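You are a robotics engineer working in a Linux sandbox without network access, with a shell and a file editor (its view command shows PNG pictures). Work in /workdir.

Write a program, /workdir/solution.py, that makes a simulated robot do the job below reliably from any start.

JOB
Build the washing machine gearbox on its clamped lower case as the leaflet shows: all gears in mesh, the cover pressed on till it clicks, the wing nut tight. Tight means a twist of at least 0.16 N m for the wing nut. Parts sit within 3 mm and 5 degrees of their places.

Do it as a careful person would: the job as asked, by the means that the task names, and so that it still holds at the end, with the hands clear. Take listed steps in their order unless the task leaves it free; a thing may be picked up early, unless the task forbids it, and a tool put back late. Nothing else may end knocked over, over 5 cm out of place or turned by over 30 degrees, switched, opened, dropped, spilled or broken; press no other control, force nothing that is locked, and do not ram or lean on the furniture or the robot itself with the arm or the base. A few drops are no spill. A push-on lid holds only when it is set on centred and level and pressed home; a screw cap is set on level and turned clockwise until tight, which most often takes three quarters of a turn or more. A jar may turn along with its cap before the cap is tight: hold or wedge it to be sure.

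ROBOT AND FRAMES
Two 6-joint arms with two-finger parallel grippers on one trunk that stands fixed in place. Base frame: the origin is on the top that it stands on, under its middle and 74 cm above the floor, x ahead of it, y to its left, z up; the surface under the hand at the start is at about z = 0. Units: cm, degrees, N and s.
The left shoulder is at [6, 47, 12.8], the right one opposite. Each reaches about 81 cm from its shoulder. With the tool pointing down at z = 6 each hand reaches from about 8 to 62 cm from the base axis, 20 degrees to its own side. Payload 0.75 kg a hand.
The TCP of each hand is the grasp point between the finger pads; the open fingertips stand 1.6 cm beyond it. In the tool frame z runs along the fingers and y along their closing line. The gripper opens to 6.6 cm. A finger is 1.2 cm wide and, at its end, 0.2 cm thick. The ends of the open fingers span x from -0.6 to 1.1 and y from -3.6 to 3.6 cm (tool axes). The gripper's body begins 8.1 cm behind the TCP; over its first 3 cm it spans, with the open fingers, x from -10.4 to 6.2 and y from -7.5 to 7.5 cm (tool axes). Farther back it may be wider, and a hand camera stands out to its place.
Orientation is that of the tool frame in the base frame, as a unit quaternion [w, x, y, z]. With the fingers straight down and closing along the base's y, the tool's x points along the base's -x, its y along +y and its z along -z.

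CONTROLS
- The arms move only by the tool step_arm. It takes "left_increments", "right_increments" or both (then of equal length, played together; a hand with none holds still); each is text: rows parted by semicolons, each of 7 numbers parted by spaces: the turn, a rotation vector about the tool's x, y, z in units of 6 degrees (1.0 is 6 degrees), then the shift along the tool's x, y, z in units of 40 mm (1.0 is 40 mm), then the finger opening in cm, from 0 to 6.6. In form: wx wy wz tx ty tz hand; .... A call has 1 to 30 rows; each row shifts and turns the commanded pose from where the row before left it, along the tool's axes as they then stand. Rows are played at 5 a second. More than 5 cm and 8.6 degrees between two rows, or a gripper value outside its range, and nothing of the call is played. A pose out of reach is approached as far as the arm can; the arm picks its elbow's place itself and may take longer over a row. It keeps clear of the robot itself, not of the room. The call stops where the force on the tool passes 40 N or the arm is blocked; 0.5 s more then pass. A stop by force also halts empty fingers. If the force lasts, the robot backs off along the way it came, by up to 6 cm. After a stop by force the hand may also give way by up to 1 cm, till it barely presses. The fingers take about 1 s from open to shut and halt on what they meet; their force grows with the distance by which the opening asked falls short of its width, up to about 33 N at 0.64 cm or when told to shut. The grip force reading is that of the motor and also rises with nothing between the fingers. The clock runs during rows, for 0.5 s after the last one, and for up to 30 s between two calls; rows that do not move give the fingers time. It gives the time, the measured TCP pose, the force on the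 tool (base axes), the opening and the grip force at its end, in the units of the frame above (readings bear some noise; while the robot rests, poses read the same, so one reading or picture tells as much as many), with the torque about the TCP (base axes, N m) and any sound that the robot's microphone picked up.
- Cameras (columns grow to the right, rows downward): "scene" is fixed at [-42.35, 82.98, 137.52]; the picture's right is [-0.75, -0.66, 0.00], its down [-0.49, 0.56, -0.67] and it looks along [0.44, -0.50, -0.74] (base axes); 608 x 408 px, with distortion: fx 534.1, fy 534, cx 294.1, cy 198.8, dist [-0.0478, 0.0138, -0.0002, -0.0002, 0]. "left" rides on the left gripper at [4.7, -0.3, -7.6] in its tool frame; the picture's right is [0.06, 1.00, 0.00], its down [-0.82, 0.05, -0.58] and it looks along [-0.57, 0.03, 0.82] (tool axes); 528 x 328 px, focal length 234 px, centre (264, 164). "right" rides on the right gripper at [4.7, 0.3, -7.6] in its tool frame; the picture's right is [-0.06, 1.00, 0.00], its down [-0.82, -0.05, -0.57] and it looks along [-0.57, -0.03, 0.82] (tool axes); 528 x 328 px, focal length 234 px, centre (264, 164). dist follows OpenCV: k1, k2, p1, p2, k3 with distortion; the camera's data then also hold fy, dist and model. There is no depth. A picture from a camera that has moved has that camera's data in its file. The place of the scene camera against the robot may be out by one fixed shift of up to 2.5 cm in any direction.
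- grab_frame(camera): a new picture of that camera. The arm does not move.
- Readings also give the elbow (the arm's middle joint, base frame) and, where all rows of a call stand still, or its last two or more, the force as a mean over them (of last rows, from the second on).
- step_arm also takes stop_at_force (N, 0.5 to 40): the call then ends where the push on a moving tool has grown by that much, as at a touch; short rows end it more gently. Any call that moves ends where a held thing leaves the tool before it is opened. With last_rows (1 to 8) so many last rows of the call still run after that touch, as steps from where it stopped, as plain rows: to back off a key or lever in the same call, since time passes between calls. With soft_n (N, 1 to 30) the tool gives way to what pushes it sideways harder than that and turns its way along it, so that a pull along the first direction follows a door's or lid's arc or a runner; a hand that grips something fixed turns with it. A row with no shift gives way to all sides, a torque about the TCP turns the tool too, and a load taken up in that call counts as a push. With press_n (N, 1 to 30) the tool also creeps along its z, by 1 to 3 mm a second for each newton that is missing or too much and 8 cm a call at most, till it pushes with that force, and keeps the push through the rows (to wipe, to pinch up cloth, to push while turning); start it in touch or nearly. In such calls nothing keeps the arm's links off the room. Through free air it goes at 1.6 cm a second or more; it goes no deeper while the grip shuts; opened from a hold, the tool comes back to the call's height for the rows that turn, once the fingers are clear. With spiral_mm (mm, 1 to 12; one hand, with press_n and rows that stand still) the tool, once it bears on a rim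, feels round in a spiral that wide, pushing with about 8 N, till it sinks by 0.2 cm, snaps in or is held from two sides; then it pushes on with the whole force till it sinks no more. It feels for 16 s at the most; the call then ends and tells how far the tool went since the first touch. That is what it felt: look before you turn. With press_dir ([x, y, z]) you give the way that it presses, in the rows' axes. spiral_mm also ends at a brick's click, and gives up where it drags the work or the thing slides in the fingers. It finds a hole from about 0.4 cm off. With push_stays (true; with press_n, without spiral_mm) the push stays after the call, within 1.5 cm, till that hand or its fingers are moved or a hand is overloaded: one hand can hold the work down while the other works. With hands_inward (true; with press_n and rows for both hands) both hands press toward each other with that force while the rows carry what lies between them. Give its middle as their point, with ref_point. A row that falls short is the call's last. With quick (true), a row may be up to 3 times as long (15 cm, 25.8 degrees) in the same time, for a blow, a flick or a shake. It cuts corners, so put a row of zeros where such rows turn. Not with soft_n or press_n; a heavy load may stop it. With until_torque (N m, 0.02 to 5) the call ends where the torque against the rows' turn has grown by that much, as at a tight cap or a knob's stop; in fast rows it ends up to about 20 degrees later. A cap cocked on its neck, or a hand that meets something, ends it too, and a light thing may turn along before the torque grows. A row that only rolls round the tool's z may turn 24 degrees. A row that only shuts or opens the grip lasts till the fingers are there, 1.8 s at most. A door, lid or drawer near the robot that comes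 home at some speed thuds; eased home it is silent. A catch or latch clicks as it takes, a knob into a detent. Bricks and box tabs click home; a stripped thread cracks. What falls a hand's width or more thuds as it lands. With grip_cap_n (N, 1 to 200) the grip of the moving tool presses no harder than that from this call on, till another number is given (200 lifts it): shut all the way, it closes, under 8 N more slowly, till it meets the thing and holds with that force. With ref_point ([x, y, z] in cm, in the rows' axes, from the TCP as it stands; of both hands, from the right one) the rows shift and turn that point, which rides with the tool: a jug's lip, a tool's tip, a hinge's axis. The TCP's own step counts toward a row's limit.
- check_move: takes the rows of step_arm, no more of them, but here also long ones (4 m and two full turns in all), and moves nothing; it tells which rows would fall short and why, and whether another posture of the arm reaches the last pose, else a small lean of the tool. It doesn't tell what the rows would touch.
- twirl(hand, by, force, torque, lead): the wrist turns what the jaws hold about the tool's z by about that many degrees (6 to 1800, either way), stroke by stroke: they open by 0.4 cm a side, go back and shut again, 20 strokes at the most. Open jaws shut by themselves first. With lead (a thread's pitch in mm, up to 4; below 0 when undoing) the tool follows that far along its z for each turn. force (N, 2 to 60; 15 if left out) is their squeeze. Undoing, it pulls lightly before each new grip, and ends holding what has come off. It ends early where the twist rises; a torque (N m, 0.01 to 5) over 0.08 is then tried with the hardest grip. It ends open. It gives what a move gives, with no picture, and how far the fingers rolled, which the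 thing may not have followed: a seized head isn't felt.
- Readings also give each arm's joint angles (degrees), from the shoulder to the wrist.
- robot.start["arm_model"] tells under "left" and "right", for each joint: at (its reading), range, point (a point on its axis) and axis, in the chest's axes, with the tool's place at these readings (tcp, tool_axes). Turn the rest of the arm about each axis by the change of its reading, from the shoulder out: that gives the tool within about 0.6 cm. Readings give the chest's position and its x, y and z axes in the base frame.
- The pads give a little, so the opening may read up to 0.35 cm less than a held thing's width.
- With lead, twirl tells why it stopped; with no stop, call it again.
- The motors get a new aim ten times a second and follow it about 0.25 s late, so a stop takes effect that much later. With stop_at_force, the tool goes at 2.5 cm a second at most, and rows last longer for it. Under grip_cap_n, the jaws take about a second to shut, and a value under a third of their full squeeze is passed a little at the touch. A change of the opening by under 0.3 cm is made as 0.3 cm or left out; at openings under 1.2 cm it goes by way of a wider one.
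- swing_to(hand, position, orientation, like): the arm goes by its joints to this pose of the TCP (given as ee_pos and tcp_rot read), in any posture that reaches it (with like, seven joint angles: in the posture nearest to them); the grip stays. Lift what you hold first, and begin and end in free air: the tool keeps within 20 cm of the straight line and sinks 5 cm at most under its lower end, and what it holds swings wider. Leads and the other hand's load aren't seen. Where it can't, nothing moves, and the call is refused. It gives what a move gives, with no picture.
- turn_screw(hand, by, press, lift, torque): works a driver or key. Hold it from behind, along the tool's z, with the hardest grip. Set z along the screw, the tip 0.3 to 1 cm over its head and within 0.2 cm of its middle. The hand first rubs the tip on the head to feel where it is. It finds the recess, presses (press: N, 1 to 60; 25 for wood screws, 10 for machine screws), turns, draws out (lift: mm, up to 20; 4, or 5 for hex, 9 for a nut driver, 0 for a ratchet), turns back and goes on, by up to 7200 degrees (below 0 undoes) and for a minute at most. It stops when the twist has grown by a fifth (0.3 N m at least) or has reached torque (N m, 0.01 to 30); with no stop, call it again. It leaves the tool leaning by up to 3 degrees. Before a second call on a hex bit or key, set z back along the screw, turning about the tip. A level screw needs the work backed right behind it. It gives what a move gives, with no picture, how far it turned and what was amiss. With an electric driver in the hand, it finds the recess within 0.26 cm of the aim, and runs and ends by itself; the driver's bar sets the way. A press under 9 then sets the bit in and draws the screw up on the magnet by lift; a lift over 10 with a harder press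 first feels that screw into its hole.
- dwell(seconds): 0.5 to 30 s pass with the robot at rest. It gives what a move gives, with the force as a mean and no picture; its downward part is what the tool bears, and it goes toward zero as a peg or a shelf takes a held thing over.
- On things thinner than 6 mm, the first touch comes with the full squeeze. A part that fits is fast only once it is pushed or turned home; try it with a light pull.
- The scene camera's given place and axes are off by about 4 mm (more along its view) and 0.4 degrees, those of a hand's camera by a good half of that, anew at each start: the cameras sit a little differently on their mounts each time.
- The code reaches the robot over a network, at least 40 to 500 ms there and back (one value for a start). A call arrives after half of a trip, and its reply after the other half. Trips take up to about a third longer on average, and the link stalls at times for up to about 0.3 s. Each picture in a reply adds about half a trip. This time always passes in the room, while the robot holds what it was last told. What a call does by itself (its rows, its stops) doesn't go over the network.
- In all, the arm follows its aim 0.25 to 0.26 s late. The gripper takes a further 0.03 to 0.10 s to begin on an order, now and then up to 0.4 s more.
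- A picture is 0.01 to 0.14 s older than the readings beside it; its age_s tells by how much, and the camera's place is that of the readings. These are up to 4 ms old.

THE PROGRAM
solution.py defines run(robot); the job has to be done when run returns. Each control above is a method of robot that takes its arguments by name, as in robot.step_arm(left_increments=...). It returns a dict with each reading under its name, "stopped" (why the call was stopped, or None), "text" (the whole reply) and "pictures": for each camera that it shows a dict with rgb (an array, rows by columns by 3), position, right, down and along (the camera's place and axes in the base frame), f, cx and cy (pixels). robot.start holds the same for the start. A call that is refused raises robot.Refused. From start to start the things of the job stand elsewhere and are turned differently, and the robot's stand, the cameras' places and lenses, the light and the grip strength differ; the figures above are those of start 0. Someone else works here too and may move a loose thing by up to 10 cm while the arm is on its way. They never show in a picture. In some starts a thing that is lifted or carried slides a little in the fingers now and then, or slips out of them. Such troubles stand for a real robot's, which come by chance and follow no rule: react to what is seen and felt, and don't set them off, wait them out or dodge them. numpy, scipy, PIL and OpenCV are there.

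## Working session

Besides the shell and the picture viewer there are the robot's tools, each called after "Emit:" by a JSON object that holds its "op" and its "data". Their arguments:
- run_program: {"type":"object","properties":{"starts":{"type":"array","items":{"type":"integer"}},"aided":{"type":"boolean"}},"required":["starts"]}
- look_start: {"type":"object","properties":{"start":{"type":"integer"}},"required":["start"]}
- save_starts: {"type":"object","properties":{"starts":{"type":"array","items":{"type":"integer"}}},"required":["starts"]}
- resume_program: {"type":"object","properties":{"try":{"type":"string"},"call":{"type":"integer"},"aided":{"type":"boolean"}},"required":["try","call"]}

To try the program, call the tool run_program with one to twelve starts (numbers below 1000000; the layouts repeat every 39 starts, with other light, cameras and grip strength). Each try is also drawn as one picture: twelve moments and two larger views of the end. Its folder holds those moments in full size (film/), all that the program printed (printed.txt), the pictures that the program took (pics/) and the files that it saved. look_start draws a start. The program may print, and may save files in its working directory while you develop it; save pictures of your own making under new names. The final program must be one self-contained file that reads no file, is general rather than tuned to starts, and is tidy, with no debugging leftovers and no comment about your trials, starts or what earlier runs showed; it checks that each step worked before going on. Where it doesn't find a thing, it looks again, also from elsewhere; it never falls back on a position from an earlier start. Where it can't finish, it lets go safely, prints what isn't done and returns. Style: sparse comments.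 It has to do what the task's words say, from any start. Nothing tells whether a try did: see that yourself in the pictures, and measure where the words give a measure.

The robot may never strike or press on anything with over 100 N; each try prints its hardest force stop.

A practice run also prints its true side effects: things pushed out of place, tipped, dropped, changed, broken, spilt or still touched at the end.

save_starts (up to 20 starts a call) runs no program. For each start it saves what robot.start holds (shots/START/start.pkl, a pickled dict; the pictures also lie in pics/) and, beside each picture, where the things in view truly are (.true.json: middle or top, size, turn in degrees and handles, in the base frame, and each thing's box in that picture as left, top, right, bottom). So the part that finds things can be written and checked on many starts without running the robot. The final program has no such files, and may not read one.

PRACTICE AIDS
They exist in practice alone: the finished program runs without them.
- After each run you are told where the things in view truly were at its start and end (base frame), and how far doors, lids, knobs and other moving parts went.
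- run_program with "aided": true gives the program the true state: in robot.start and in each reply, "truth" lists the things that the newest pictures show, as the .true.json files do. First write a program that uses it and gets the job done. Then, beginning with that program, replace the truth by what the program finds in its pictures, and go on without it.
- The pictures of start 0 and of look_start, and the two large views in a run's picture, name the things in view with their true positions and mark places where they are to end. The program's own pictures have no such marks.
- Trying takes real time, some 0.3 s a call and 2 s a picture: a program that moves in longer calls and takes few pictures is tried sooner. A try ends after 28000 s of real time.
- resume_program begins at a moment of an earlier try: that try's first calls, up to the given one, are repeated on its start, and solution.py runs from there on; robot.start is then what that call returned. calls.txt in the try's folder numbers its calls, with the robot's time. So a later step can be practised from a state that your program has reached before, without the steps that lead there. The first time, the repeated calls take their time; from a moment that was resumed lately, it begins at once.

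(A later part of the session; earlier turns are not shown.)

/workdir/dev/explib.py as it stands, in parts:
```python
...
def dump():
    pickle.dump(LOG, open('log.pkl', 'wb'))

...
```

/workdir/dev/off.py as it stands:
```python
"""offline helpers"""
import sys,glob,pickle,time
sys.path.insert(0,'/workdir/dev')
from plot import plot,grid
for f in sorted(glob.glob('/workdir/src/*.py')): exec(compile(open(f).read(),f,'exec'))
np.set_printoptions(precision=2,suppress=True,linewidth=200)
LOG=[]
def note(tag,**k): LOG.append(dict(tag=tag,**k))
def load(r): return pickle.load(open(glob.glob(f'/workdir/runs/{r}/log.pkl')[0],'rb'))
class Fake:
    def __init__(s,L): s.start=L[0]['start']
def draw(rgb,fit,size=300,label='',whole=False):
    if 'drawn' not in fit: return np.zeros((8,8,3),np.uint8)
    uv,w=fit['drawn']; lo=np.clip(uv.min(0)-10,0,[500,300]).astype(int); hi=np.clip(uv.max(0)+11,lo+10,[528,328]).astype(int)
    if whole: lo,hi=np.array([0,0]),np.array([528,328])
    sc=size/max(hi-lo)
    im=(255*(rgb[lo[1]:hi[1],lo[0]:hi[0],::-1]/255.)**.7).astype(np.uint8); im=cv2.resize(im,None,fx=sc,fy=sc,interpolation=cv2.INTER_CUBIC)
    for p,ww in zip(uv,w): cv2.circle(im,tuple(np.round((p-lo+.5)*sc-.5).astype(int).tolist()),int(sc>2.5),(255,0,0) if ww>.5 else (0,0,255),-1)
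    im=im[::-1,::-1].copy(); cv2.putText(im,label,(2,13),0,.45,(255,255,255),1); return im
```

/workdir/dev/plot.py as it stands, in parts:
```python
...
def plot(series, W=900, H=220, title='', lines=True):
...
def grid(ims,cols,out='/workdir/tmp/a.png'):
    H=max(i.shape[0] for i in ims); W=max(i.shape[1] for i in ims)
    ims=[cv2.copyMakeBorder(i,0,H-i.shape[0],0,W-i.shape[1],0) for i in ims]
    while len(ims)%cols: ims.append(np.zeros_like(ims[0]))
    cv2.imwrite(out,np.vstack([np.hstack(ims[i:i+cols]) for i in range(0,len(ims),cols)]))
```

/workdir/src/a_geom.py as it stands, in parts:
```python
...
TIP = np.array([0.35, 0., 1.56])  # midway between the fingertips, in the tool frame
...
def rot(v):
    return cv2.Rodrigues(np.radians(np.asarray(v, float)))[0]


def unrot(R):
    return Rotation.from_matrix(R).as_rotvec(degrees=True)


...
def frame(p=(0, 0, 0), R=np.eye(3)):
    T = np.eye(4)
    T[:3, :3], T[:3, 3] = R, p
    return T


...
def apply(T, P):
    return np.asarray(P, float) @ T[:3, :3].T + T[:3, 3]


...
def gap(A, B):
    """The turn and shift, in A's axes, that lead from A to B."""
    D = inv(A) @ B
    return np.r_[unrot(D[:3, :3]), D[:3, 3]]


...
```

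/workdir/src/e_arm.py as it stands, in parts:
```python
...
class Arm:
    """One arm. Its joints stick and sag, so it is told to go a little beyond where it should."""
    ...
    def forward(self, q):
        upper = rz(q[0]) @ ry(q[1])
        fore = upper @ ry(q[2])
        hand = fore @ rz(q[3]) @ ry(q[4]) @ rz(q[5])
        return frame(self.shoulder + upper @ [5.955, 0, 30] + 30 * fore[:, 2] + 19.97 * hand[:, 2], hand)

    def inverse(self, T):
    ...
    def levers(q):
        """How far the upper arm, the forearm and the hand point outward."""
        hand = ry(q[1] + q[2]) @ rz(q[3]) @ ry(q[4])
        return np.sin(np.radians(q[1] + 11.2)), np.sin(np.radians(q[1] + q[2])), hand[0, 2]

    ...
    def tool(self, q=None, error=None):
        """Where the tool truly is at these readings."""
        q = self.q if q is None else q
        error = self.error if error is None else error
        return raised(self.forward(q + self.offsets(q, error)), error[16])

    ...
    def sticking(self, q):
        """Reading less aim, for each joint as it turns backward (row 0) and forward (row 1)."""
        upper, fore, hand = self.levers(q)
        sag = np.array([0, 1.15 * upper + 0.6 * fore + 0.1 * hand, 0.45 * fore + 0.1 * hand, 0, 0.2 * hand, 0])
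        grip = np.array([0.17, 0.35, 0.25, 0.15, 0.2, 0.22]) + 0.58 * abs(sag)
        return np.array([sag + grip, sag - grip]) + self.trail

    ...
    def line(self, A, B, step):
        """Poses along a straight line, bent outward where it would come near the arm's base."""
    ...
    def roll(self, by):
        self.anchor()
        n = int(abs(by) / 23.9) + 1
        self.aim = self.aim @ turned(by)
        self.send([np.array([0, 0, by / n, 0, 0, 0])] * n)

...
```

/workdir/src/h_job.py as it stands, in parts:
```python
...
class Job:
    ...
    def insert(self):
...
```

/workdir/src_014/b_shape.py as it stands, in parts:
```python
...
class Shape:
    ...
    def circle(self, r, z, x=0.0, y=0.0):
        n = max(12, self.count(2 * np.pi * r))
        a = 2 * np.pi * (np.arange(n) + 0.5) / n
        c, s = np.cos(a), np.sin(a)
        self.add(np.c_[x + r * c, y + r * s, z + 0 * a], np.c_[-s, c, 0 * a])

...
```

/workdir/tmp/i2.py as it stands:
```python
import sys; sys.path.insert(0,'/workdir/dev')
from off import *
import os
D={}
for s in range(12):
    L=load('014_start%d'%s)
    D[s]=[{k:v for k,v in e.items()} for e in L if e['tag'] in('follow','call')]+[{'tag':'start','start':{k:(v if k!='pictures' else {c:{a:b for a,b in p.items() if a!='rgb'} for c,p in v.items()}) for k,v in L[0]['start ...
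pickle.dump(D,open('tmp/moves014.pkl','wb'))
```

```bash
cd /workdir; for s in 0 9 3 5; do echo == $s; grep TROUBLE runs/015_start$s/say.txt | cut -c1-100 | uniq -c -f2; done; echo; sed -n '/grasp ring gear right/,/grasp belt/p' runs/015_start0/say.txt | cut -c1-150 | grep -v "line up"
```

```text
== 0
      1 [515 1147s] TROUBLE the right arm stopped: stopped in row 5 (right hand): the held thing left the to
      1 [538 1193s] TROUBLE the right arm stopped: out of reach
     14 [550 1211s] TROUBLE the wing nut does not show on the shaft
== 9
      1 [334 722s] TROUBLE the wing nut is not where it was
     15 [344 745s] TROUBLE the right arm stopped: out of reach
== 3
      4 [465 1063s] TROUBLE the right arm stopped: stopped in row 5 (right hand): the held thing left the to
      2 [530 1170s] TROUBLE the right arm stopped: stopped (right hand): the held thing left the tool; the c
      1 [555 1211s] TROUBLE the right arm stopped: stopped in row 3 (right hand): the held thing left the to
      9 [571 1237s] TROUBLE the right arm stopped: stopped in row 5 (right hand): the held thing left the to
== 5
      1 [31 117s] TROUBLE the planet carrier is not where it was
     15 [527 1291s] TROUBLE the right arm stopped: stopped in row 5 (right hand): the held thing left the to

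[229 529s] grasp ring gear right miss [ 0.01  0.01 -0.06] q [71. 31. 87. -1. 62. 51.] {T [0.04 0.05 0.  ] yaw 0 tilt 0/0.0 foot 0.0}
[230 531s] width 1.09
[232 533s] held 0.69 [ 0.38  0.15 -1.69  0.03 -0.1  -0.07] {T [0.07 0.04 0.06] yaw 0 tilt 0/0.3 foot 1.3}
[249 567s] lower 1.95 -> 1.86 [ 0.18 -3.94  0.04 -0.05  0.02] [-3.0, -2.6, 0.7]
[250 567s]   seen 1.87
[251 571s] lower 1.95 -> 1.76 [ 0.12 -0.17 -0.08 -0.07  0.02] [-7.2, -7.6, -1.0]
[252 571s]   seen 1.79
[259 585s] lower 1.95 -> 1.82 [ 0.   -4.14 -0.07 -0.06  0.02] [2.3, 2.2, 2.0]
[260 585s]   seen 1.81
[261 588s] lower 1.95 -> 1.84 [ 0.05 -0.37 -0.16 -0.06  0.03] [-6.3, -7.1, -1.3]
[262 588s]   seen 1.85
[269 601s] lower 1.95 -> 1.96 [-0.03 -4.19  0.04 -0.06  0.02] [0.0, 1.0, 2.0]
[270 601s]   seen 1.96
[271 605s] lower 1.95 -> 1.82 [-0.08 -0.45 -0.24 -0.06  0.02] [-6.5, -5.4, -1.7]
[272 605s]   seen 1.80
[273 609s] lower 1.00 -> 0.99 [-0.03 -0.05 -0.04 -0.01  0.  ] [6.4, 5.8, -2.1]
[274 609s]   seen 0.97
[275 613s] lower -0.30 -> 0.05 [-0.06 -0.49  0.22 -0.07  0.  ] [5.9, 5.9, -1.5]
[279 617s] seated ring gear 0.66 [ 0.    0.46 -0.31 -0.05 -0.03  0.06] {T [0.14 0.2  0.01] yaw 0 tilt 0/0.3 foot 3.0}
[279 617s] ==== checkpoint cover
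[281 624s] plan cover [ 39.79 -29.44] cost 0.1
[291 644s] grasp cover right miss [ 0.01 -0.05 -0.05] q [ 29.  16. 109.  -2.  54. -31.] {T [0.36 0.29 0.05] yaw -0 tilt 0/0.0 foot 0.0}
[292 646s] width 2.54
[294 648s] held 0.75 [-0.23 -0.06  0.52 -0.01 -0.02  0.04] {T [ 0.39  0.3  -0.06] yaw -1 tilt 0/0.2 foot 1.3}
[303 667s] lower 5.80 -> 5.45 [ 0.24  0.19  0.2  -0.07  0.07] [-5.3, -7.4, -4.5]
[307 676s] lower 2.40 -> 1.97 [ 0.24  0.2  -0.12  0.   -0.03] [1.4, 1.8, 0.0]
[310 682s] lower 0.35 -> 0.31 [ 0.14  0.2  -0.05 -0.13 -0.02] [-2.6, -1.7, 1.9]
[312 684s] slid [-0.24 -2.    0.51  0.07 -0.01  0.01]
[314 690s] lower 0.35 -> 0.41 [ 0.1   0.25  0.1  -0.08  0.02] [-0.7, -0.1, 2.3]
[316 692s] slid [-1.29 -2.93  0.5   0.08 -0.03  0.01]
[318 697s] lower 0.35 -> 0.17 [ 0.2   0.5   0.42 -0.03  0.02] [-4.0, -6.7, 2.3]
[319 700s] lower -0.30 -> 0.11 [-0.16  0.01  0.47 -0.   -0.  ] [-4.6, -6.4, 4.1]
[323 704s] seated cover 0.80 [-0.19 -0.39  0.76  0.    0.02  0.15] {T [0.16 0.21 0.15] yaw 0 tilt 0/0.0 foot 4.8}
[329 716s] push 10 [ 0.09  0.07 -0.22] [9.2, 11.7, 4.2]
[330 718s] push 17 [ 0.1   0.07 -0.26] [-1.4, -2.4, 17.5]
[331 719s] push 23 [ 0.09  0.07 -0.26] [9.3, 11.8, 18.4]
[332 721s] TEXT None ['heard: snap']
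[332 721s] push 28 [ 0.11  0.1  -0.38] [6.6, 6.8, 28.8]
[335 726s] ==== checkpoint belt pulley
[337 730s] plan belt pulley [ 27.12 -23.3 ] cost 0.0
[349 752s] grasp belt pulley right miss [0.05 0.08 0.06] q [ 49.   7. 124.  -1.  49.  -7.] {T [0.27 0.09 0.  ] yaw 0 tilt 0/0.0 foot 0.0}
```

```bash
cd /workdir && sed -n '/grasp wing/,$p' runs/015_start0/say.txt | cut -c1-170 | grep -v "line up" | sed -n '14,48p'; echo ....; grep -B3 -A8 -m1 TROUBLE runs/015_start9/say.txt | cut -c1-330; echo ....;  sed -n '/checkpoint tighten/,$p' runs/015_start3/say.txt | cut -c1-130 | grep -v TROUBLE | sed -n '10,30p'
```

```text
[468 1028s] seated wing nut 0.69 [-1.43 -1.39 -6.36 -0.03  0.04 -0.09] {T [ 0.18  0.11 -0.13] yaw -6 tilt 0/0.6 foot 10.1}
[476 1050s] seated wing nut 0.69 [-1.4  -1.71  0.32 -0.03  0.01 -0.06] {T [ 0.19  0.13 -0.03] yaw 1 tilt 0/0.4 foot 10.1}
[486 1076s] seated wing nut 0.71 [-0.92 -1.21  0.16 -0.04  0.02 -0.05] {T [ 0.2   0.16 -0.06] yaw 1 tilt 0/0.2 foot 10.0}
[497 1103s] seated wing nut 0.70 [-0.99 -0.6  -2.97 -0.05  0.05 -0.02] {T [ 0.16  0.12 -0.12] yaw -2 tilt 0/0.4 foot 9.9}
[507 1127s] seated wing nut 0.67 [-0.82 -0.88  2.67 -0.05  0.05 -0.03] {T [ 0.15  0.13 -0.11] yaw 4 tilt 0/0.3 foot 9.9}
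[511 1142s] TEXT stopped in row 4 (right hand): the torque grew by the amount asked; the commanded pose is now the measured one ['stopped in row 4 (right hand): the torqu
[513 1144s]  step 0.39 q6 78.9 [-0.16  0.07  0.24]
[514 1145s]  step 0.47 q6 81.7 [-0.16  0.03  0.24]
[515 1147s] TEXT stopped in row 5 (right hand): the held thing left the tool; the commanded pose is now the measured one ['stopped in row 5 (right hand): the held thing l
[515 1147s] TROUBLE the right arm stopped: stopped in row 5 (right hand): the held thing left the tool; the commanded pose is now the measured one
[519 1152s] ==== checkpoint tighten
[524 1161s] seated wing nut 0.70 [-1.65  0.13 44.46 -0.03  0.04 -0.04] {T [ 0.13  0.16 -0.18] yaw 46 tilt 0/0.3 foot 9.8}
[530 1178s] TEXT stopped in row 13 (right hand): the torque grew by the amount asked; the commanded pose is now the measured one ['stopped in row 13 (right hand): the tor
[532 1180s]  step 0.13 q6 -99.6 [0.4 0.3 0.8]
[533 1181s]  step 0.32 q6 -97.6 [0.22 0.26 0.72]
[534 1182s] TEXT None ['heard: pop']
[534 1182s]  step 0.38 q6 -94.9 [0.26 0.16 0.72]
[535 1183s]  step 0.46 q6 -92.2 [0.21 0.21 0.69]
[538 1193s] TEXT None ["right hand out of reach, approached as far as the arm can: row 1 (row 1: the arm can't take that pose from this posture; short by 0.0 cm and 4.0 d
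[538 1193s] TROUBLE the right arm stopped: out of reach
[542 1198s] ==== checkpoint tighten
[550 1211s] seated wing nut 0.27 [ 0.34 -2.26  7.   -0.1  -0.01 -0.32] {T [1.55 0.29 2.08] yaw 6 tilt 8/0.0 foot 11.8}
[550 1211s] TROUBLE the wing nut does not show on the shaft
[553 1216s] ==== checkpoint tighten
[561 1229s] seated wing nut 0.21 [-0.19 -0.74  8.17 -0.03 -0.07  1.19] {T [2.05 0.59 1.98] yaw 9 tilt 9/0.0 foot 11.7}
[561 1229s] TROUBLE the wing nut does not show on the shaft
[564 1235s] ==== checkpoint tighten
[571 1245s] seated wing nut 0.17 [-0.26  2.09 39.47  0.02 -0.05  0.48] {T [2.75 0.29 1.68] yaw 15 tilt 15/0.0 foot 11.3}
[571 1245s] TROUBLE the wing nut does not show on the shaft
[574 1250s] ==== checkpoint tighten
[581 1260s] seated wing nut 0.80 [-0.99  3.43 11.95 -0.35 -0.04  1.46] {T [0.35 0.39 1.48] yaw 12 tilt 3/0.0 foot 11.3}
[581 1260s] TROUBLE the wing nut does not show on the shaft
[584 1266s] ==== checkpoint tighten
[589 1271s] seated wing nut 0.28 [-1.65  2.38  9.18  0.11  0.01  0.8 ] {T [-0.15 -0.11  1.38] yaw 13 tilt 6/0.0 foot 11.1}
[589 1271s] TROUBLE the wing nut does not show on the shaft
....
[330 710s] seated belt pulley 0.78 [-0.19 -0.62 17.46  0.05 -0.04 -0.02] {T [-0.2  0.1  0. ] yaw -0 tilt 0/0.0 foot 7.6}
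[330 710s] ==== checkpoint wing nut
[332 715s] plan wing nut [ 26.96 -10.05] cost 0.5
[334 722s] TROUBLE the wing nut is not where it was
[339 731s] ==== checkpoint wing nut
[341 736s] plan wing nut [  9.53 -31.87] cost 60.4
[341 736s] stage right [ 14. -18.] cost 22.3
[344 745s] TEXT None ["right hand out of reach, approached as far as the arm can: row 1 (row 1: the arm would meet the robot's body; short by 0.9 cm and 1.0 degrees)"]
[344 745s] TROUBLE the right arm stopped: out of reach
[348 750s] ==== checkpoint wing nut
[350 755s] plan wing nut [  9.54 -31.82] cost 56.5
[350 755s] stage right [ 14. -18.] cost 22.6
....
[429 973s] seated wing nut 0.76 [-0.48  0.8   3.89 -0.05  0.04 -0.03] {T [ 0.52  0.24 -0.03] yaw 4 tilt 0/0.1 foot 10.1}
[437 994s] seated wing nut 0.77 [-0.68  0.97 -1.94 -0.06  0.03 -0.08] {T [ 0.55  0.23 -0.11] yaw -2 tilt 0/0.1 foot 10.0}
[445 1015s] seated wing nut 0.78 [-0.38  0.62 -1.96 -0.04  0.04 -0.05] {T [ 0.52  0.22 -0.1 ] yaw -2 tilt 0/0.1 foot 9.9}
[454 1039s] seated wing nut 0.77 [-0.53 -0.04  4.03 -0.03  0.04 -0.06] {T [ 0.55  0.23 -0.05] yaw 4 tilt 0/0.1 foot 9.9}
[458 1054s] TEXT stopped in row 5 (right hand): the torque grew by the amount asked; the commanded pose is now the measured one ['
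[460 1056s]  step 0.19 q6 75.1 [-0.12  0.08  0.  ]
[461 1058s]  step 0.32 q6 77.2 [-0.08  0.06 -0.01]
[462 1059s]  step 0.32 q6 80.3 [-0.    0.06 -0.01]
[463 1060s]  step 0.35 q6 83.4 [-0.    0.06 -0.01]
[464 1061s]  step 0.44 q6 86.1 [-0.    0.08 -0.01]
[465 1063s] TEXT stopped in row 5 (right hand): the held thing left the tool; the commanded pose is now the measured one ['stopped
[469 1068s] ==== checkpoint tighten
[474 1076s] seated wing nut 0.76 [-0.58  0.49 30.04 -0.03  0.02 -0.06] {T [ 0.51  0.24 -0.11] yaw 30 tilt 0/0.2 foot 9.8}
[478 1087s] TEXT stopped in row 11 (right hand): the torque grew by the amount asked; the commanded pose is now the measured one [
[480 1089s]  step 0.3 q6 -97.9 [ 0.12  0.   -0.02]
[481 1090s]  step 0.34 q6 -95.4 [ 0.08  0.03 -0.01]
[482 1092s]  step 0.47 q6 -92.8 [ 0.11 -0.02 -0.01]
[483 1094s] TEXT stopped in row 5 (right hand): the held thing left the tool; the commanded pose is now the measured one ['stopped
[487 1099s] ==== checkpoint tighten
[491 1103s] seated wing nut 0.78 [-0.2   1.19 -0.05 -0.03  0.03  0.05] {T [ 0.48  0.27 -0.05] yaw 1 tilt 0/0.4 foot 9.8}
[495 1114s] TEXT stopped in row 11 (right hand): the torque grew by the amount asked; the commanded pose is now the measured one [
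```

```bash
cd /workdir && cat > dev/calls.py <<'E'
import sys; sys.path.insert(0,'/workdir/dev')
from off import *
run,lo,hi=sys.argv[1],int(sys.argv[2]),int(sys.argv[3])
L=load(run); A={n:Arm(Fake(L),n) for n in('right','left')}; n=0
for e in L:
    if e['tag']=='pic': n=e['n']
    if e['tag']=='view': A[e['arm']].error=e['error']
    if e['tag']=='call':
        n+=1
        if lo<=n<=hi:
            r=e['reply']; a=A[e['arm']]; k=e['arm']
            print(n,k[0],e['control'][:5],len(e['options'].get(k+'_increments','').split(';')),'tip',apply(a.tool(e['q']),TIP),'q',e['q'].round(),'q-aim',(e['q']-a.inverse(e['aim']))[[1,2,4]] if e['aim'] is not None else '','F',r[k+'_contact_force'],r[k+'_wrist_torque'][2],'w',r[k+'_width'])
E
python3 dev/calls.py 015_start0 505 542;  python3 dev/calls.py 015_start9 342 345; grep -m1 "^\[538.*TEXT" runs/015_start0/say.txt
```

```text
505 r step_ 6 tip [38.51 -6.3  10.8 ] q [ 52.  35.  58.  -2.  85. 104.] q-aim [ 0.63  1.8  -0.69] F [1.3, 1.1, -0.3] 0.02 w 6.2
506 r step_ 9 tip [39.24 -6.74 10.91] q [  52.   35.   58.   -2.   85. -109.] q-aim [ 0.54  1.74 -0.82] F [-0.9, -2.2, -1.0] 0.0 w 6.2
508 r step_ 7 tip [38.62 -6.21 10.43] q [  53.   36.   58.   -2.   85. -118.] q-aim [ 0.99  1.8  -0.92] F [5.4, 7.0, 2.2] 0.03 w 6.2
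509 r step_ 2 tip [38.63 -6.24 10.42] q [  53.   36.   58.   -2.   85. -118.] q-aim [ 0.94  1.9  -0.97] F [2.6, 4.7, -0.5] 0.01 w 2.42
510 r step_ 30 tip [38.37 -6.37 10.65] q [52. 36. 57. -2. 86. 58.] q-aim [ 2.63  0.45 -0.3 ] F [5.0, 12.2, -0.4] 0.23 w 2.46
511 r step_ 9 tip [38.32 -6.33 10.66] q [52. 35. 58. -2. 85. 77.] q-aim [ 2.27  1.06 -0.63] F [0.8, 0.5, -0.1] 0.22 w 2.5
512 r swing 1 tip [38.27 -6.35 10.72] q [52. 35. 58. -1. 86. 76.] q-aim  F [-6.8, -8.8, -2.6] 0.22 w 2.54
513 r step_ 3 tip [38.38 -6.06 10.77] q [53. 37. 55. -3. 88. 79.] q-aim [0.55 0.48 0.57] F [-9.0, -13.9, -2.0] 0.39 w 2.57
514 r step_ 3 tip [38.38 -6.1  10.77] q [52. 36. 56. -2. 87. 82.] q-aim [ 2.95 -0.31  0.64] F [5.0, 9.5, 2.2] 0.47 w 2.57
515 r step_ 5 tip [39.02 -5.88 11.04] q [52. 38. 54. -2. 88. 64.] q-aim [0.2  0.17 0.17] F [4.6, 5.1, 4.1] 0.03 w 2.38
516 r swing 1 tip [39.01 -5.88 11.2 ] q [52. 38. 53. -2. 88. 64.] q-aim  F [-4.1, -6.0, -2.4] 0.01 w 2.42
517 r step_ 2 tip [39.01 -5.89 11.2 ] q [52. 38. 53. -2. 88. 64.] q-aim [ 0.92 -0.02  0.18] F [3.5, 3.4, 1.9] 0.01 w 2.42
518 r step_ 2 tip [39.   -5.9  11.17] q [52. 38. 53. -2. 88. 64.] q-aim [0.88 0.1  0.1 ] F [1.5, 2.3, 2.4] 0.03 w 3.39
519 r step_ 6 tip [39.01 -5.86 11.5 ] q [52. 38. 53. -2. 89. 64.] q-aim [ 1.04  0.97 -0.2 ] F [-3.0, -5.9, -2.4] 0.01 w 3.39
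520 r step_ 2 tip [39.03 -5.84 11.52] q [52. 38. 53. -2. 89. 64.] q-aim [ 1.04  0.92 -0.2 ] F [-2.0, -1.5, -0.9] 0.02 w 6.2
521 r step_ 13 tip [38.33 -6.   10.37] q [53. 37. 56. -2. 86. 64.] q-aim [ 1.48  1.06 -0.24] F [-4.3, -3.6, -3.9] -0.03 w 6.2
522 r step_ 6 tip [38.63 -6.22 10.86] q [52. 36. 57. -2. 86. 64.] q-aim [ 0.88  1.08 -0.25] F [-4.6, -6.5, -2.4] 0.01 w 6.2
523 r step_ 8 tip [39.3  -6.25 11.15] q [  52.   36.   56.   -2.   86. -109.] q-aim [ 0.83  0.63 -0.07] F [-4.4, -7.2, -1.6] -0.01 w 6.2
525 r step_ 13 tip [38.49 -6.02 10.9 ] q [  53.   35.   58.   -2.   86. -163.] q-aim [ 0.78  1.01 -0.25] F [-5.0, -6.6, -2.6] 0.01 w 6.2
526 r step_ 6 tip [38.76 -6.23  9.6 ] q [  53.   37.   58.   -2.   86. -163.] q-aim [ 2.34  0.61 -0.04] F [-2.4, -2.8, -3.3] 0.0 w 6.2
527 r step_ 6 tip [38.59 -5.95 10.64] q [  53.   36.   58.   -2.   86. -163.] q-aim [ 1.3   0.38 -0.05] F [-5.0, -6.1, -3.2] 0.01 w 6.2
528 r step_ 6 tip [38.79 -6.32 10.34] q [  52.   35.   59.   -2.   85. -163.] q-aim [ 1.25  1.08 -0.38] F [-0.2, -0.3, -0.7] -0.05 w 6.2
529 r step_ 2 tip [38.76 -6.26 10.38] q [  52.   35.   59.   -2.   85. -163.] q-aim [ 1.14  1.2  -0.55] F [-0.4, -1.4, -1.2] -0.04 w 2.42
530 r step_ 30 tip [39.02 -5.81 11.07] q [  53.   37.   55.   -3.   87. -102.] q-aim [ 3.58 -2.94  1.43] F [2.2, 3.5, 2.9] 0.02 w 2.42
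531 r swing 1 tip [39.   -5.75 11.46] q [  53.   37.   54.   -2.   87. -102.] q-aim  F [-6.4, -7.0, -2.5] 0.04 w 2.42
532 r step_ 3 tip [38.95 -5.85 11.29] q [  53.   35.   57.   -2.   85. -100.] q-aim [ 1.44  0.3  -0.71] F [2.6, 6.6, 0.5] 0.13 w 2.38
533 r step_ 3 tip [38.77 -5.89 11.21] q [ 53.  35.  57.  -2.  85. -98.] q-aim [-1.3   0.22 -1.57] F [4.4, 0.2, 10.3] 0.32 w 2.38
534 r step_ 3 tip [38.81 -5.99 11.2 ] q [ 53.  36.  56.  -2.  86. -95.] q-aim [-1.02 -0.26 -0.93] F [-0.9, -0.1, 10.2] 0.38 w 2.38
535 r step_ 3 tip [38.76 -5.94 11.18] q [ 53.  36.  56.  -2.  86. -92.] q-aim [-0.97 -0.29  0.44] F [0.5, -3.7, 14.5] 0.46 w 2.38
536 r step_ 5 tip [38.68 -5.96 11.23] q [  53.   35.   58.   -2.   85. -110.] q-aim [ 2.01 -0.51 -0.14] F [9.6, 16.1, 5.6] -0.05 w 2.3
537 r step_ 5 tip [38.66 -5.8  11.18] q [  53.   35.   58.   -2.   84. -110.] q-aim [-1.99 -1.16  0.37] F [5.7, 3.7, 30.8] -0.02 w 2.42
538 r step_ 2 tip [38.96 -4.37 11.52] q [  54.   35.   58.   -2.   81. -111.] q-aim [-1.95 -1.71 -2.56] F [13.4, 21.7, -6.5] 0.32 w 5.77
539 r swing 1 tip [39.01 -4.17 11.68] q [  54.   35.   57.   -2.   81. -111.] q-aim  F [-2.7, -3.6, -9.3] 0.09 w 6.12
540 r step_ 2 tip [39.01 -4.19 11.71] q [  54.   35.   58.   -2.   81. -111.] q-aim [ 2.68 -0.6   0.08] F [7.4, 13.2, 0.9] -0.01 w 6.12
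541 r step_ 2 tip [39.03 -4.09 11.77] q [  54.   34.   58.   -2.   81. -111.] q-aim [ 2.58 -0.5  -0.27] F [8.0, 14.3, -2.4] 0.11 w 6.44
542 r step_ 6 tip [39.07 -4.01 11.75] q [  54.   34.   58.   -2.   80. -111.] q-aim [ 0.98  1.29 -0.72] F [-3.2, -3.5, -5.5] 0.03 w 6.59
342 r step_ 23 tip [  9.5  -31.95   6.23] q [ 40. -18. 147.  28.  75.  39.] q-aim [0.26 0.36 0.21] F [1.8, 1.6, -0.2] 0.03 w 6.61
344 r step_ 8 tip [  9.57 -31.93   5.6 ] q [ 40. -18. 148.  28.  73.  38.] q-aim [-4.74 -2.03  6.6 ] F [0.6, 0.9, 3.5] 0.06 w 3.71
345 r swing 1 tip [  9.56 -31.94   5.6 ] q [ 40. -17. 148.  28.  73.  38.] q-aim  F [-0.5, -0.1, -0.5] -0.02 w 3.71
[538 1193s] TEXT None ["right hand out of reach, approached as far as the arm can: row 1 (row 1: the arm can't take that pose from this posture; short by 0.0 cm and 4.0 degrees)"]
```

```bash
cd /workdir && sed -i "s/for s in range(12):/for s in (0,9,3,5):/; s/014/015/g" tmp/i2.py && python3 tmp/i2.py && cat dev/plot.py | head -30 && cat > tmp/i7.py <<'E'
import sys; sys.path.insert(0,'/workdir/dev')
from off import *
D=pickle.load(open('tmp/moves015.pkl','rb'))
ims=[]
for s in (0,3):
    L=D[s]; A=Arm(Fake([L[-1]]),'right')
    F=[e for e in L if e['tag']=='follow' and e['arm']=='right' and e['relax']]
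    for j in (1,2,4):
        im=np.full((240,520,3),255,np.uint8)
        for v in (-1,0,1): cv2.line(im,(0,120-80*v),(520,120-80*v),(200,200,200))
        for i,e in enumerate(F):
            d=int(e['way'][j]>0); x=int(i*520/len(F))
            for k in (0,1): cv2.circle(im,(x,int(120-80*e['trail'][k,j])),0,((255,0,0),(0,0,255))[k],-1)
            if abs(e['run'][j])>0.4:
                y=(e['q']-e['aim']-A.sticking(e['goal'])[d])[j]
                cv2.circle(im,(x,int(120-80*y)),3,((255,0,0),(0,0,255))[d],-1 if abs(e['run'][j])>3 else 1)
        cv2.putText(im,'start %d joint %d (red forward)'%(s,j+1),(2,13),0,.45,(0,0,0),1); ims.append(im)
grid(ims,3)
E
python3 tmp/i7.py
```

```text
import cv2, numpy as np
COL=[(255,0,0),(0,0,255),(0,150,0),(200,0,200),(0,160,200),(0,0,0),(150,150,0)]
def plot(series, W=900, H=220, title='', lines=True):
    im=np.full((H,W,3),255,np.uint8)
    series=[(np.arange(len(s)),np.asarray(s,float)) if not isinstance(s,tuple) else (np.asarray(s[0],float),np.asarray(s[1],float)) for s in series]
    x0=min(s[0].min() for s in series); x1=max(s[0].max() for s in series)+1e-9
    y0=min(np.nanmin(s[1]) for s in series); y1=max(np.nanmax(s[1]) for s in series)+1e-9
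    X=lambda x:50+(x-x0)/(x1-x0)*(W-60); Y=lambda y:H-15-(y-y0)/(y1-y0)*(H-30)
    def ticks(a,b):
        st=10**np.floor(np.log10((b-a)/3)); st*= 5 if (b-a)/st>20 else 2 if (b-a)/st>8 else 1
        return np.arange(np.ceil(a/st),np.floor(b/st)+1)*st
    for y in ticks(y0,y1):
        cv2.line(im,(50,int(Y(y))),(W,int(Y(y))),(220,220,220) if abs(y)>1e-9 else (120,120,120)); cv2.putText(im,'%.4g'%y,(0,int(Y(y))+4),0,0.38,(0,0,0))
    for x in ticks(x0,x1):
        cv2.line(im,(int(X(x)),0),(int(X(x)),H-15),(230,230,230)); cv2.putText(im,'%.4g'%x,(int(X(x))-8,H-3),0,0.38,(0,0,0))
    for (x,y),c in zip(series,COL*3):
        ok=np.isfinite(y); P=np.c_[X(x[ok]),Y(y[ok])].round().astype(np.int32)
        if lines: cv2.polylines(im,[P],False,c,1,cv2.LINE_AA)
        for p in P: cv2.circle(im,tuple(map(int,p)),1 if lines else 2,c,-1)
    cv2.putText(im,title,(55,12),0,0.45,(0,0,0))
    return im
def grid(ims,cols,out='/workdir/tmp/a.png'):
    H=max(i.shape[0] for i in ims); W=max(i.shape[1] for i in ims)
    ims=[cv2.copyMakeBorder(i,0,H-i.shape[0],0,W-i.shape[1],0) for i in ims]
    while len(ims)%cols: ims.append(np.zeros_like(ims[0]))
    cv2.imwrite(out,np.vstack([np.hstack(ims[i:i+cols]) for i in range(0,len(ims),cols)]))
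```

View /workdir/tmp/a.png

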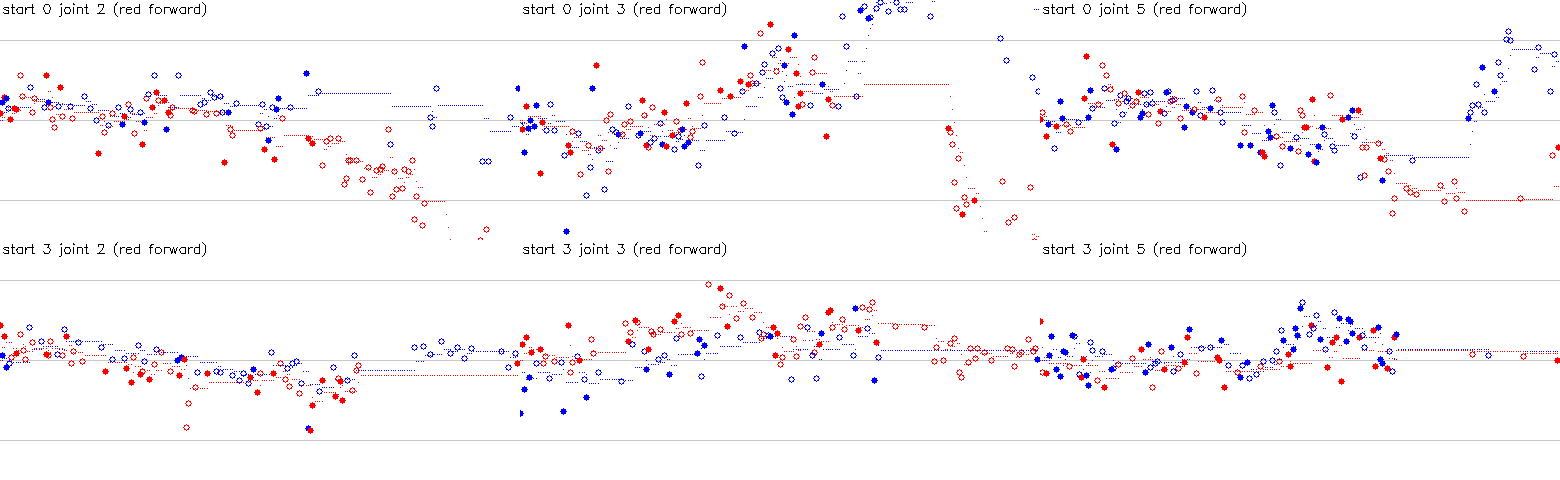

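```bash
cd /workdir && cat > tmp/i8.py <<'E'
import sys; sys.path.insert(0,'/workdir/dev')
from off import *
D=pickle.load(open('tmp/moves015.pkl','rb'))
ims=[]
for s in (0,3,5):
    L=D[s]; A=Arm(Fake([L[-1]]),'right'); Y=[];X=[];N=[]; T=None; f=np.zeros(3); nrows=0; W=[]
    for e in L:
        if e.get('arm')!='right': continue
        if e['tag']=='call':
            if e['control']=='swing_to':
                if T is not None: break
                o=e['options']; T=frame(o['position'],Rotation.from_quat(np.roll(o['orientation'],-1)).as_matrix())
            else:
                for r in e['options']['right_increments'].split(';'):
                    r=np.array(r.split(),float); w,t=6*r[:3],4*r[3:6]
                    f=f+T[:3,:3]@np.cross(np.radians(w),t); T=T@frame(t,rot(w)); nrows+=1
                own=gap(e['aim'],T) if e['aim'] is not None else 0
        elif e['relax']:
            b,a=A.sticking(e['goal']); st=(a+b)/2-e['way']*(b-a)/2
            P,Q=A.forward(e['q']-st),A.forward(e['aim'])
            Y.append(P[:3,3]-Q[:3,3]); W.append(unrot(P[:3,:3]@Q[:3,:3].T)); X.append(f); N.append(nrows)
    Y,X,W=np.array(Y),np.array(X),np.array(W); print(s,own)
    ims+=[plot([(N,Y[:,k]) for k in range(3)],520,200,'offset xyz',False),plot([(N,W[:,k]) for k in range(3)],520,200,'turn xyz',False),plot([(N,X[:,k]) for k in range(3)],520,200,'sum w x t')]
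grid(ims,3)
E
python3 tmp/i8.py
```

```text
0 [ 0.  0. -0. -0.  0.  0.]
3 [-0.  0.  0.  0. -0.  0.]
5 [-0.  0.  0. -0. -0.  0.]
```

View /workdir/tmp/a.png

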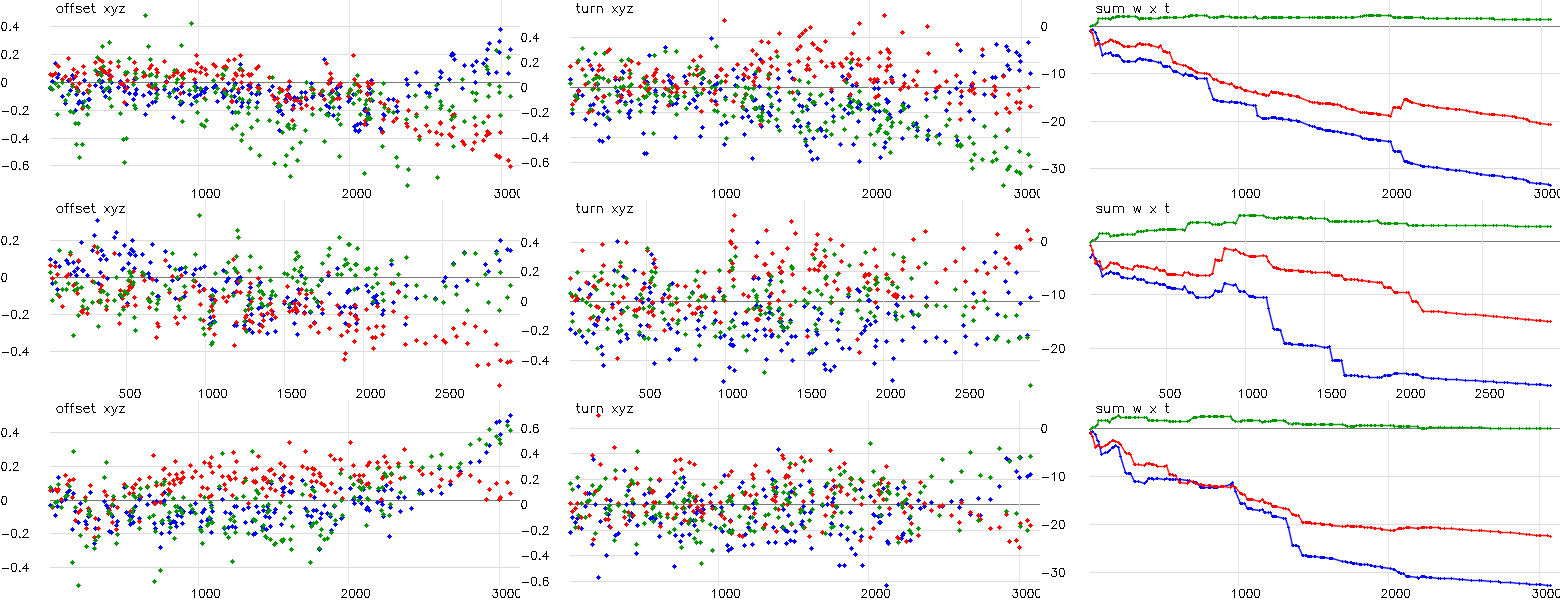

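```bash
cd /workdir && cat > tmp/i9.py <<'E'
import sys; sys.path.insert(0,'/workdir/dev')
from off import *
R=[]
for f in ('014','015'):
  for s,L in pickle.load(open(f'tmp/moves{f}.pkl','rb')).items():
    A=Arm(Fake([L[-1]]),'right'); rows=[]; sw=0; n=0
    for e in L:
        if e.get('arm')!='right': continue
        if e['tag']=='call':
            sw+=e['control']=='swing_to'; c=e
            if sw>1 or 'until_torque' in e['options']: break
            n+=1
        elif e['relax']:
            b,a=A.sticking(e['goal']); st=(a+b)/2-e['way']*(b-a)/2
            rows.append(dict(y=e['q']-st-e['aim'],way=e['way'],run=e['run'],q=e['goal'],lev=A.levers(e['goal']),n=n,w=c['reply']['right_width']*(c['reply']['right_grip_force']>20),miss=e['q']-e['goal']))
    if len(rows)>80: R.append({k:np.array([r[k] for r in rows]) for k in rows[0]})
pickle.dump(R,open('tmp/fr.pkl','wb'))
rs=lambda v:1.48*np.median(abs(v))
for j in range(6):
    res=[];X2=[];M=[];C=[]
    for r in R:
        k=(abs(r['run'][:,j])>0.4)&(abs(r['way'][:,j])==1); w=r['way'][k,j]; y=r['y'][k,j]
        X=np.c_[1+0*w,w,r['n'][k]/300,(r['n'][k]/300)**2]; c=np.linalg.lstsq(X,y,rcond=None)[0]; C.append(c[:2])
        run=abs(r['run'][k,j]); q=r['q'][k]; lev=r['lev'][k]
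        Z=np.c_[lev,lev*w[:,None],w*(run>1.5),w*(run>5),np.cos(np.radians(q[:,5])),np.sin(np.radians(q[:,5])),r['w'][k]>2.3,(r['w'][k]>.5)&(r['w'][k]<2.3)]
        X2.append(Z-X@np.linalg.lstsq(X,Z,rcond=None)[0]); res.append(y-X@c); M.append(r['miss'][k,j])
    res=np.hstack(res);X2=np.vstack(X2); c=np.linalg.lstsq(X2,res,rcond=None)[0]
    print(j+1,'now %.3f base %.3f full %.3f'%(rs(np.hstack(M)),rs(res),rs(res-X2@c)),c,'c',np.mean(C,0),np.std(C,0))
E
python3 tmp/i9.py; python3 - <<'E'
import pickle,numpy as np
R=pickle.load(open('/workdir/tmp/fr.pkl','rb'))
# periodic structure in the readings (encoder steps, cogging)?
for j in range(6):
    out=[]
    P=np.exp(np.linspace(np.log(.05),np.log(30),30000))
    a=sum(abs(np.exp(2j*np.pi*(r['q'][:,j]+r['miss'][:,j])[None]/P[:,None]).mean(1))**2 for r in R)/len(R); a[P>.6]=0
    b=0
    for r in R:
        k=abs(r['run'][:,j])>.4; y=r['miss'][k,j]; y=y-y.mean()
        b=b+abs(np.exp(2j*np.pi*r['q'][k,j][None]/P[:,None])@y)**2/(y@y)/len(R)
    print(j+1,P[a.argmax()].round(4),a.max().round(2),P[b.argmax()].round(3),b.max().round(1))
E
```

```text
1 now 0.132 base 0.115 full 0.108 [-0.05  0.02  0.15  0.01  0.71 -0.11  0.05  0.03 -0.08  0.09 -0.05 -0.03] c [0.01 0.01] [0.08 0.06]
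2 now 0.197 base 0.183 full 0.179 [ 0.08 -0.01  0.18  0.08  0.37  0.02  0.07 -0.    0.02  0.06  0.06  0.05] c [ 0.17 -0.06] [0.11 0.06]
3 now 0.269 base 0.264 full 0.253 [-0.34  0.62 -0.28  0.18 -0.45  0.18  0.06  0.04 -0.11 -0.13  0.15  0.06] c [-0.14  0.1 ] [0.12 0.06]
4 now 0.147 base 0.100 full 0.104 [ 0.23 -0.15 -0.11 -0.05  0.03  0.15  0.01  0.03 -0.1   0.02 -0.08  0.  ] c [0.04 0.04] [0.14 0.11]
5 now 0.205 base 0.204 full 0.193 [ 0.12 -0.26  0.04  0.01 -0.08  0.05  0.01  0.04  0.05  0.07 -0.05 -0.06] c [ 0.04 -0.02] [0.09 0.07]
6 now 0.230 base 0.196 full 0.192 [-0.32  0.44  0.28 -0.15  1.08  0.06  0.12 -0.09  0.09  0.11 -0.01  0.03] c [0.01 0.06] [0.08 0.05]
1 0.5961 0.04 2.247 2.4
2 0.0964 0.02 1.009 2.2
3 0.1164 0.02 0.051 2.2
4 0.6 0.04 0.065 2.1
5 0.1083 0.02 1.252 2.1
6 0.1155 0.02 0.051 2.3
```

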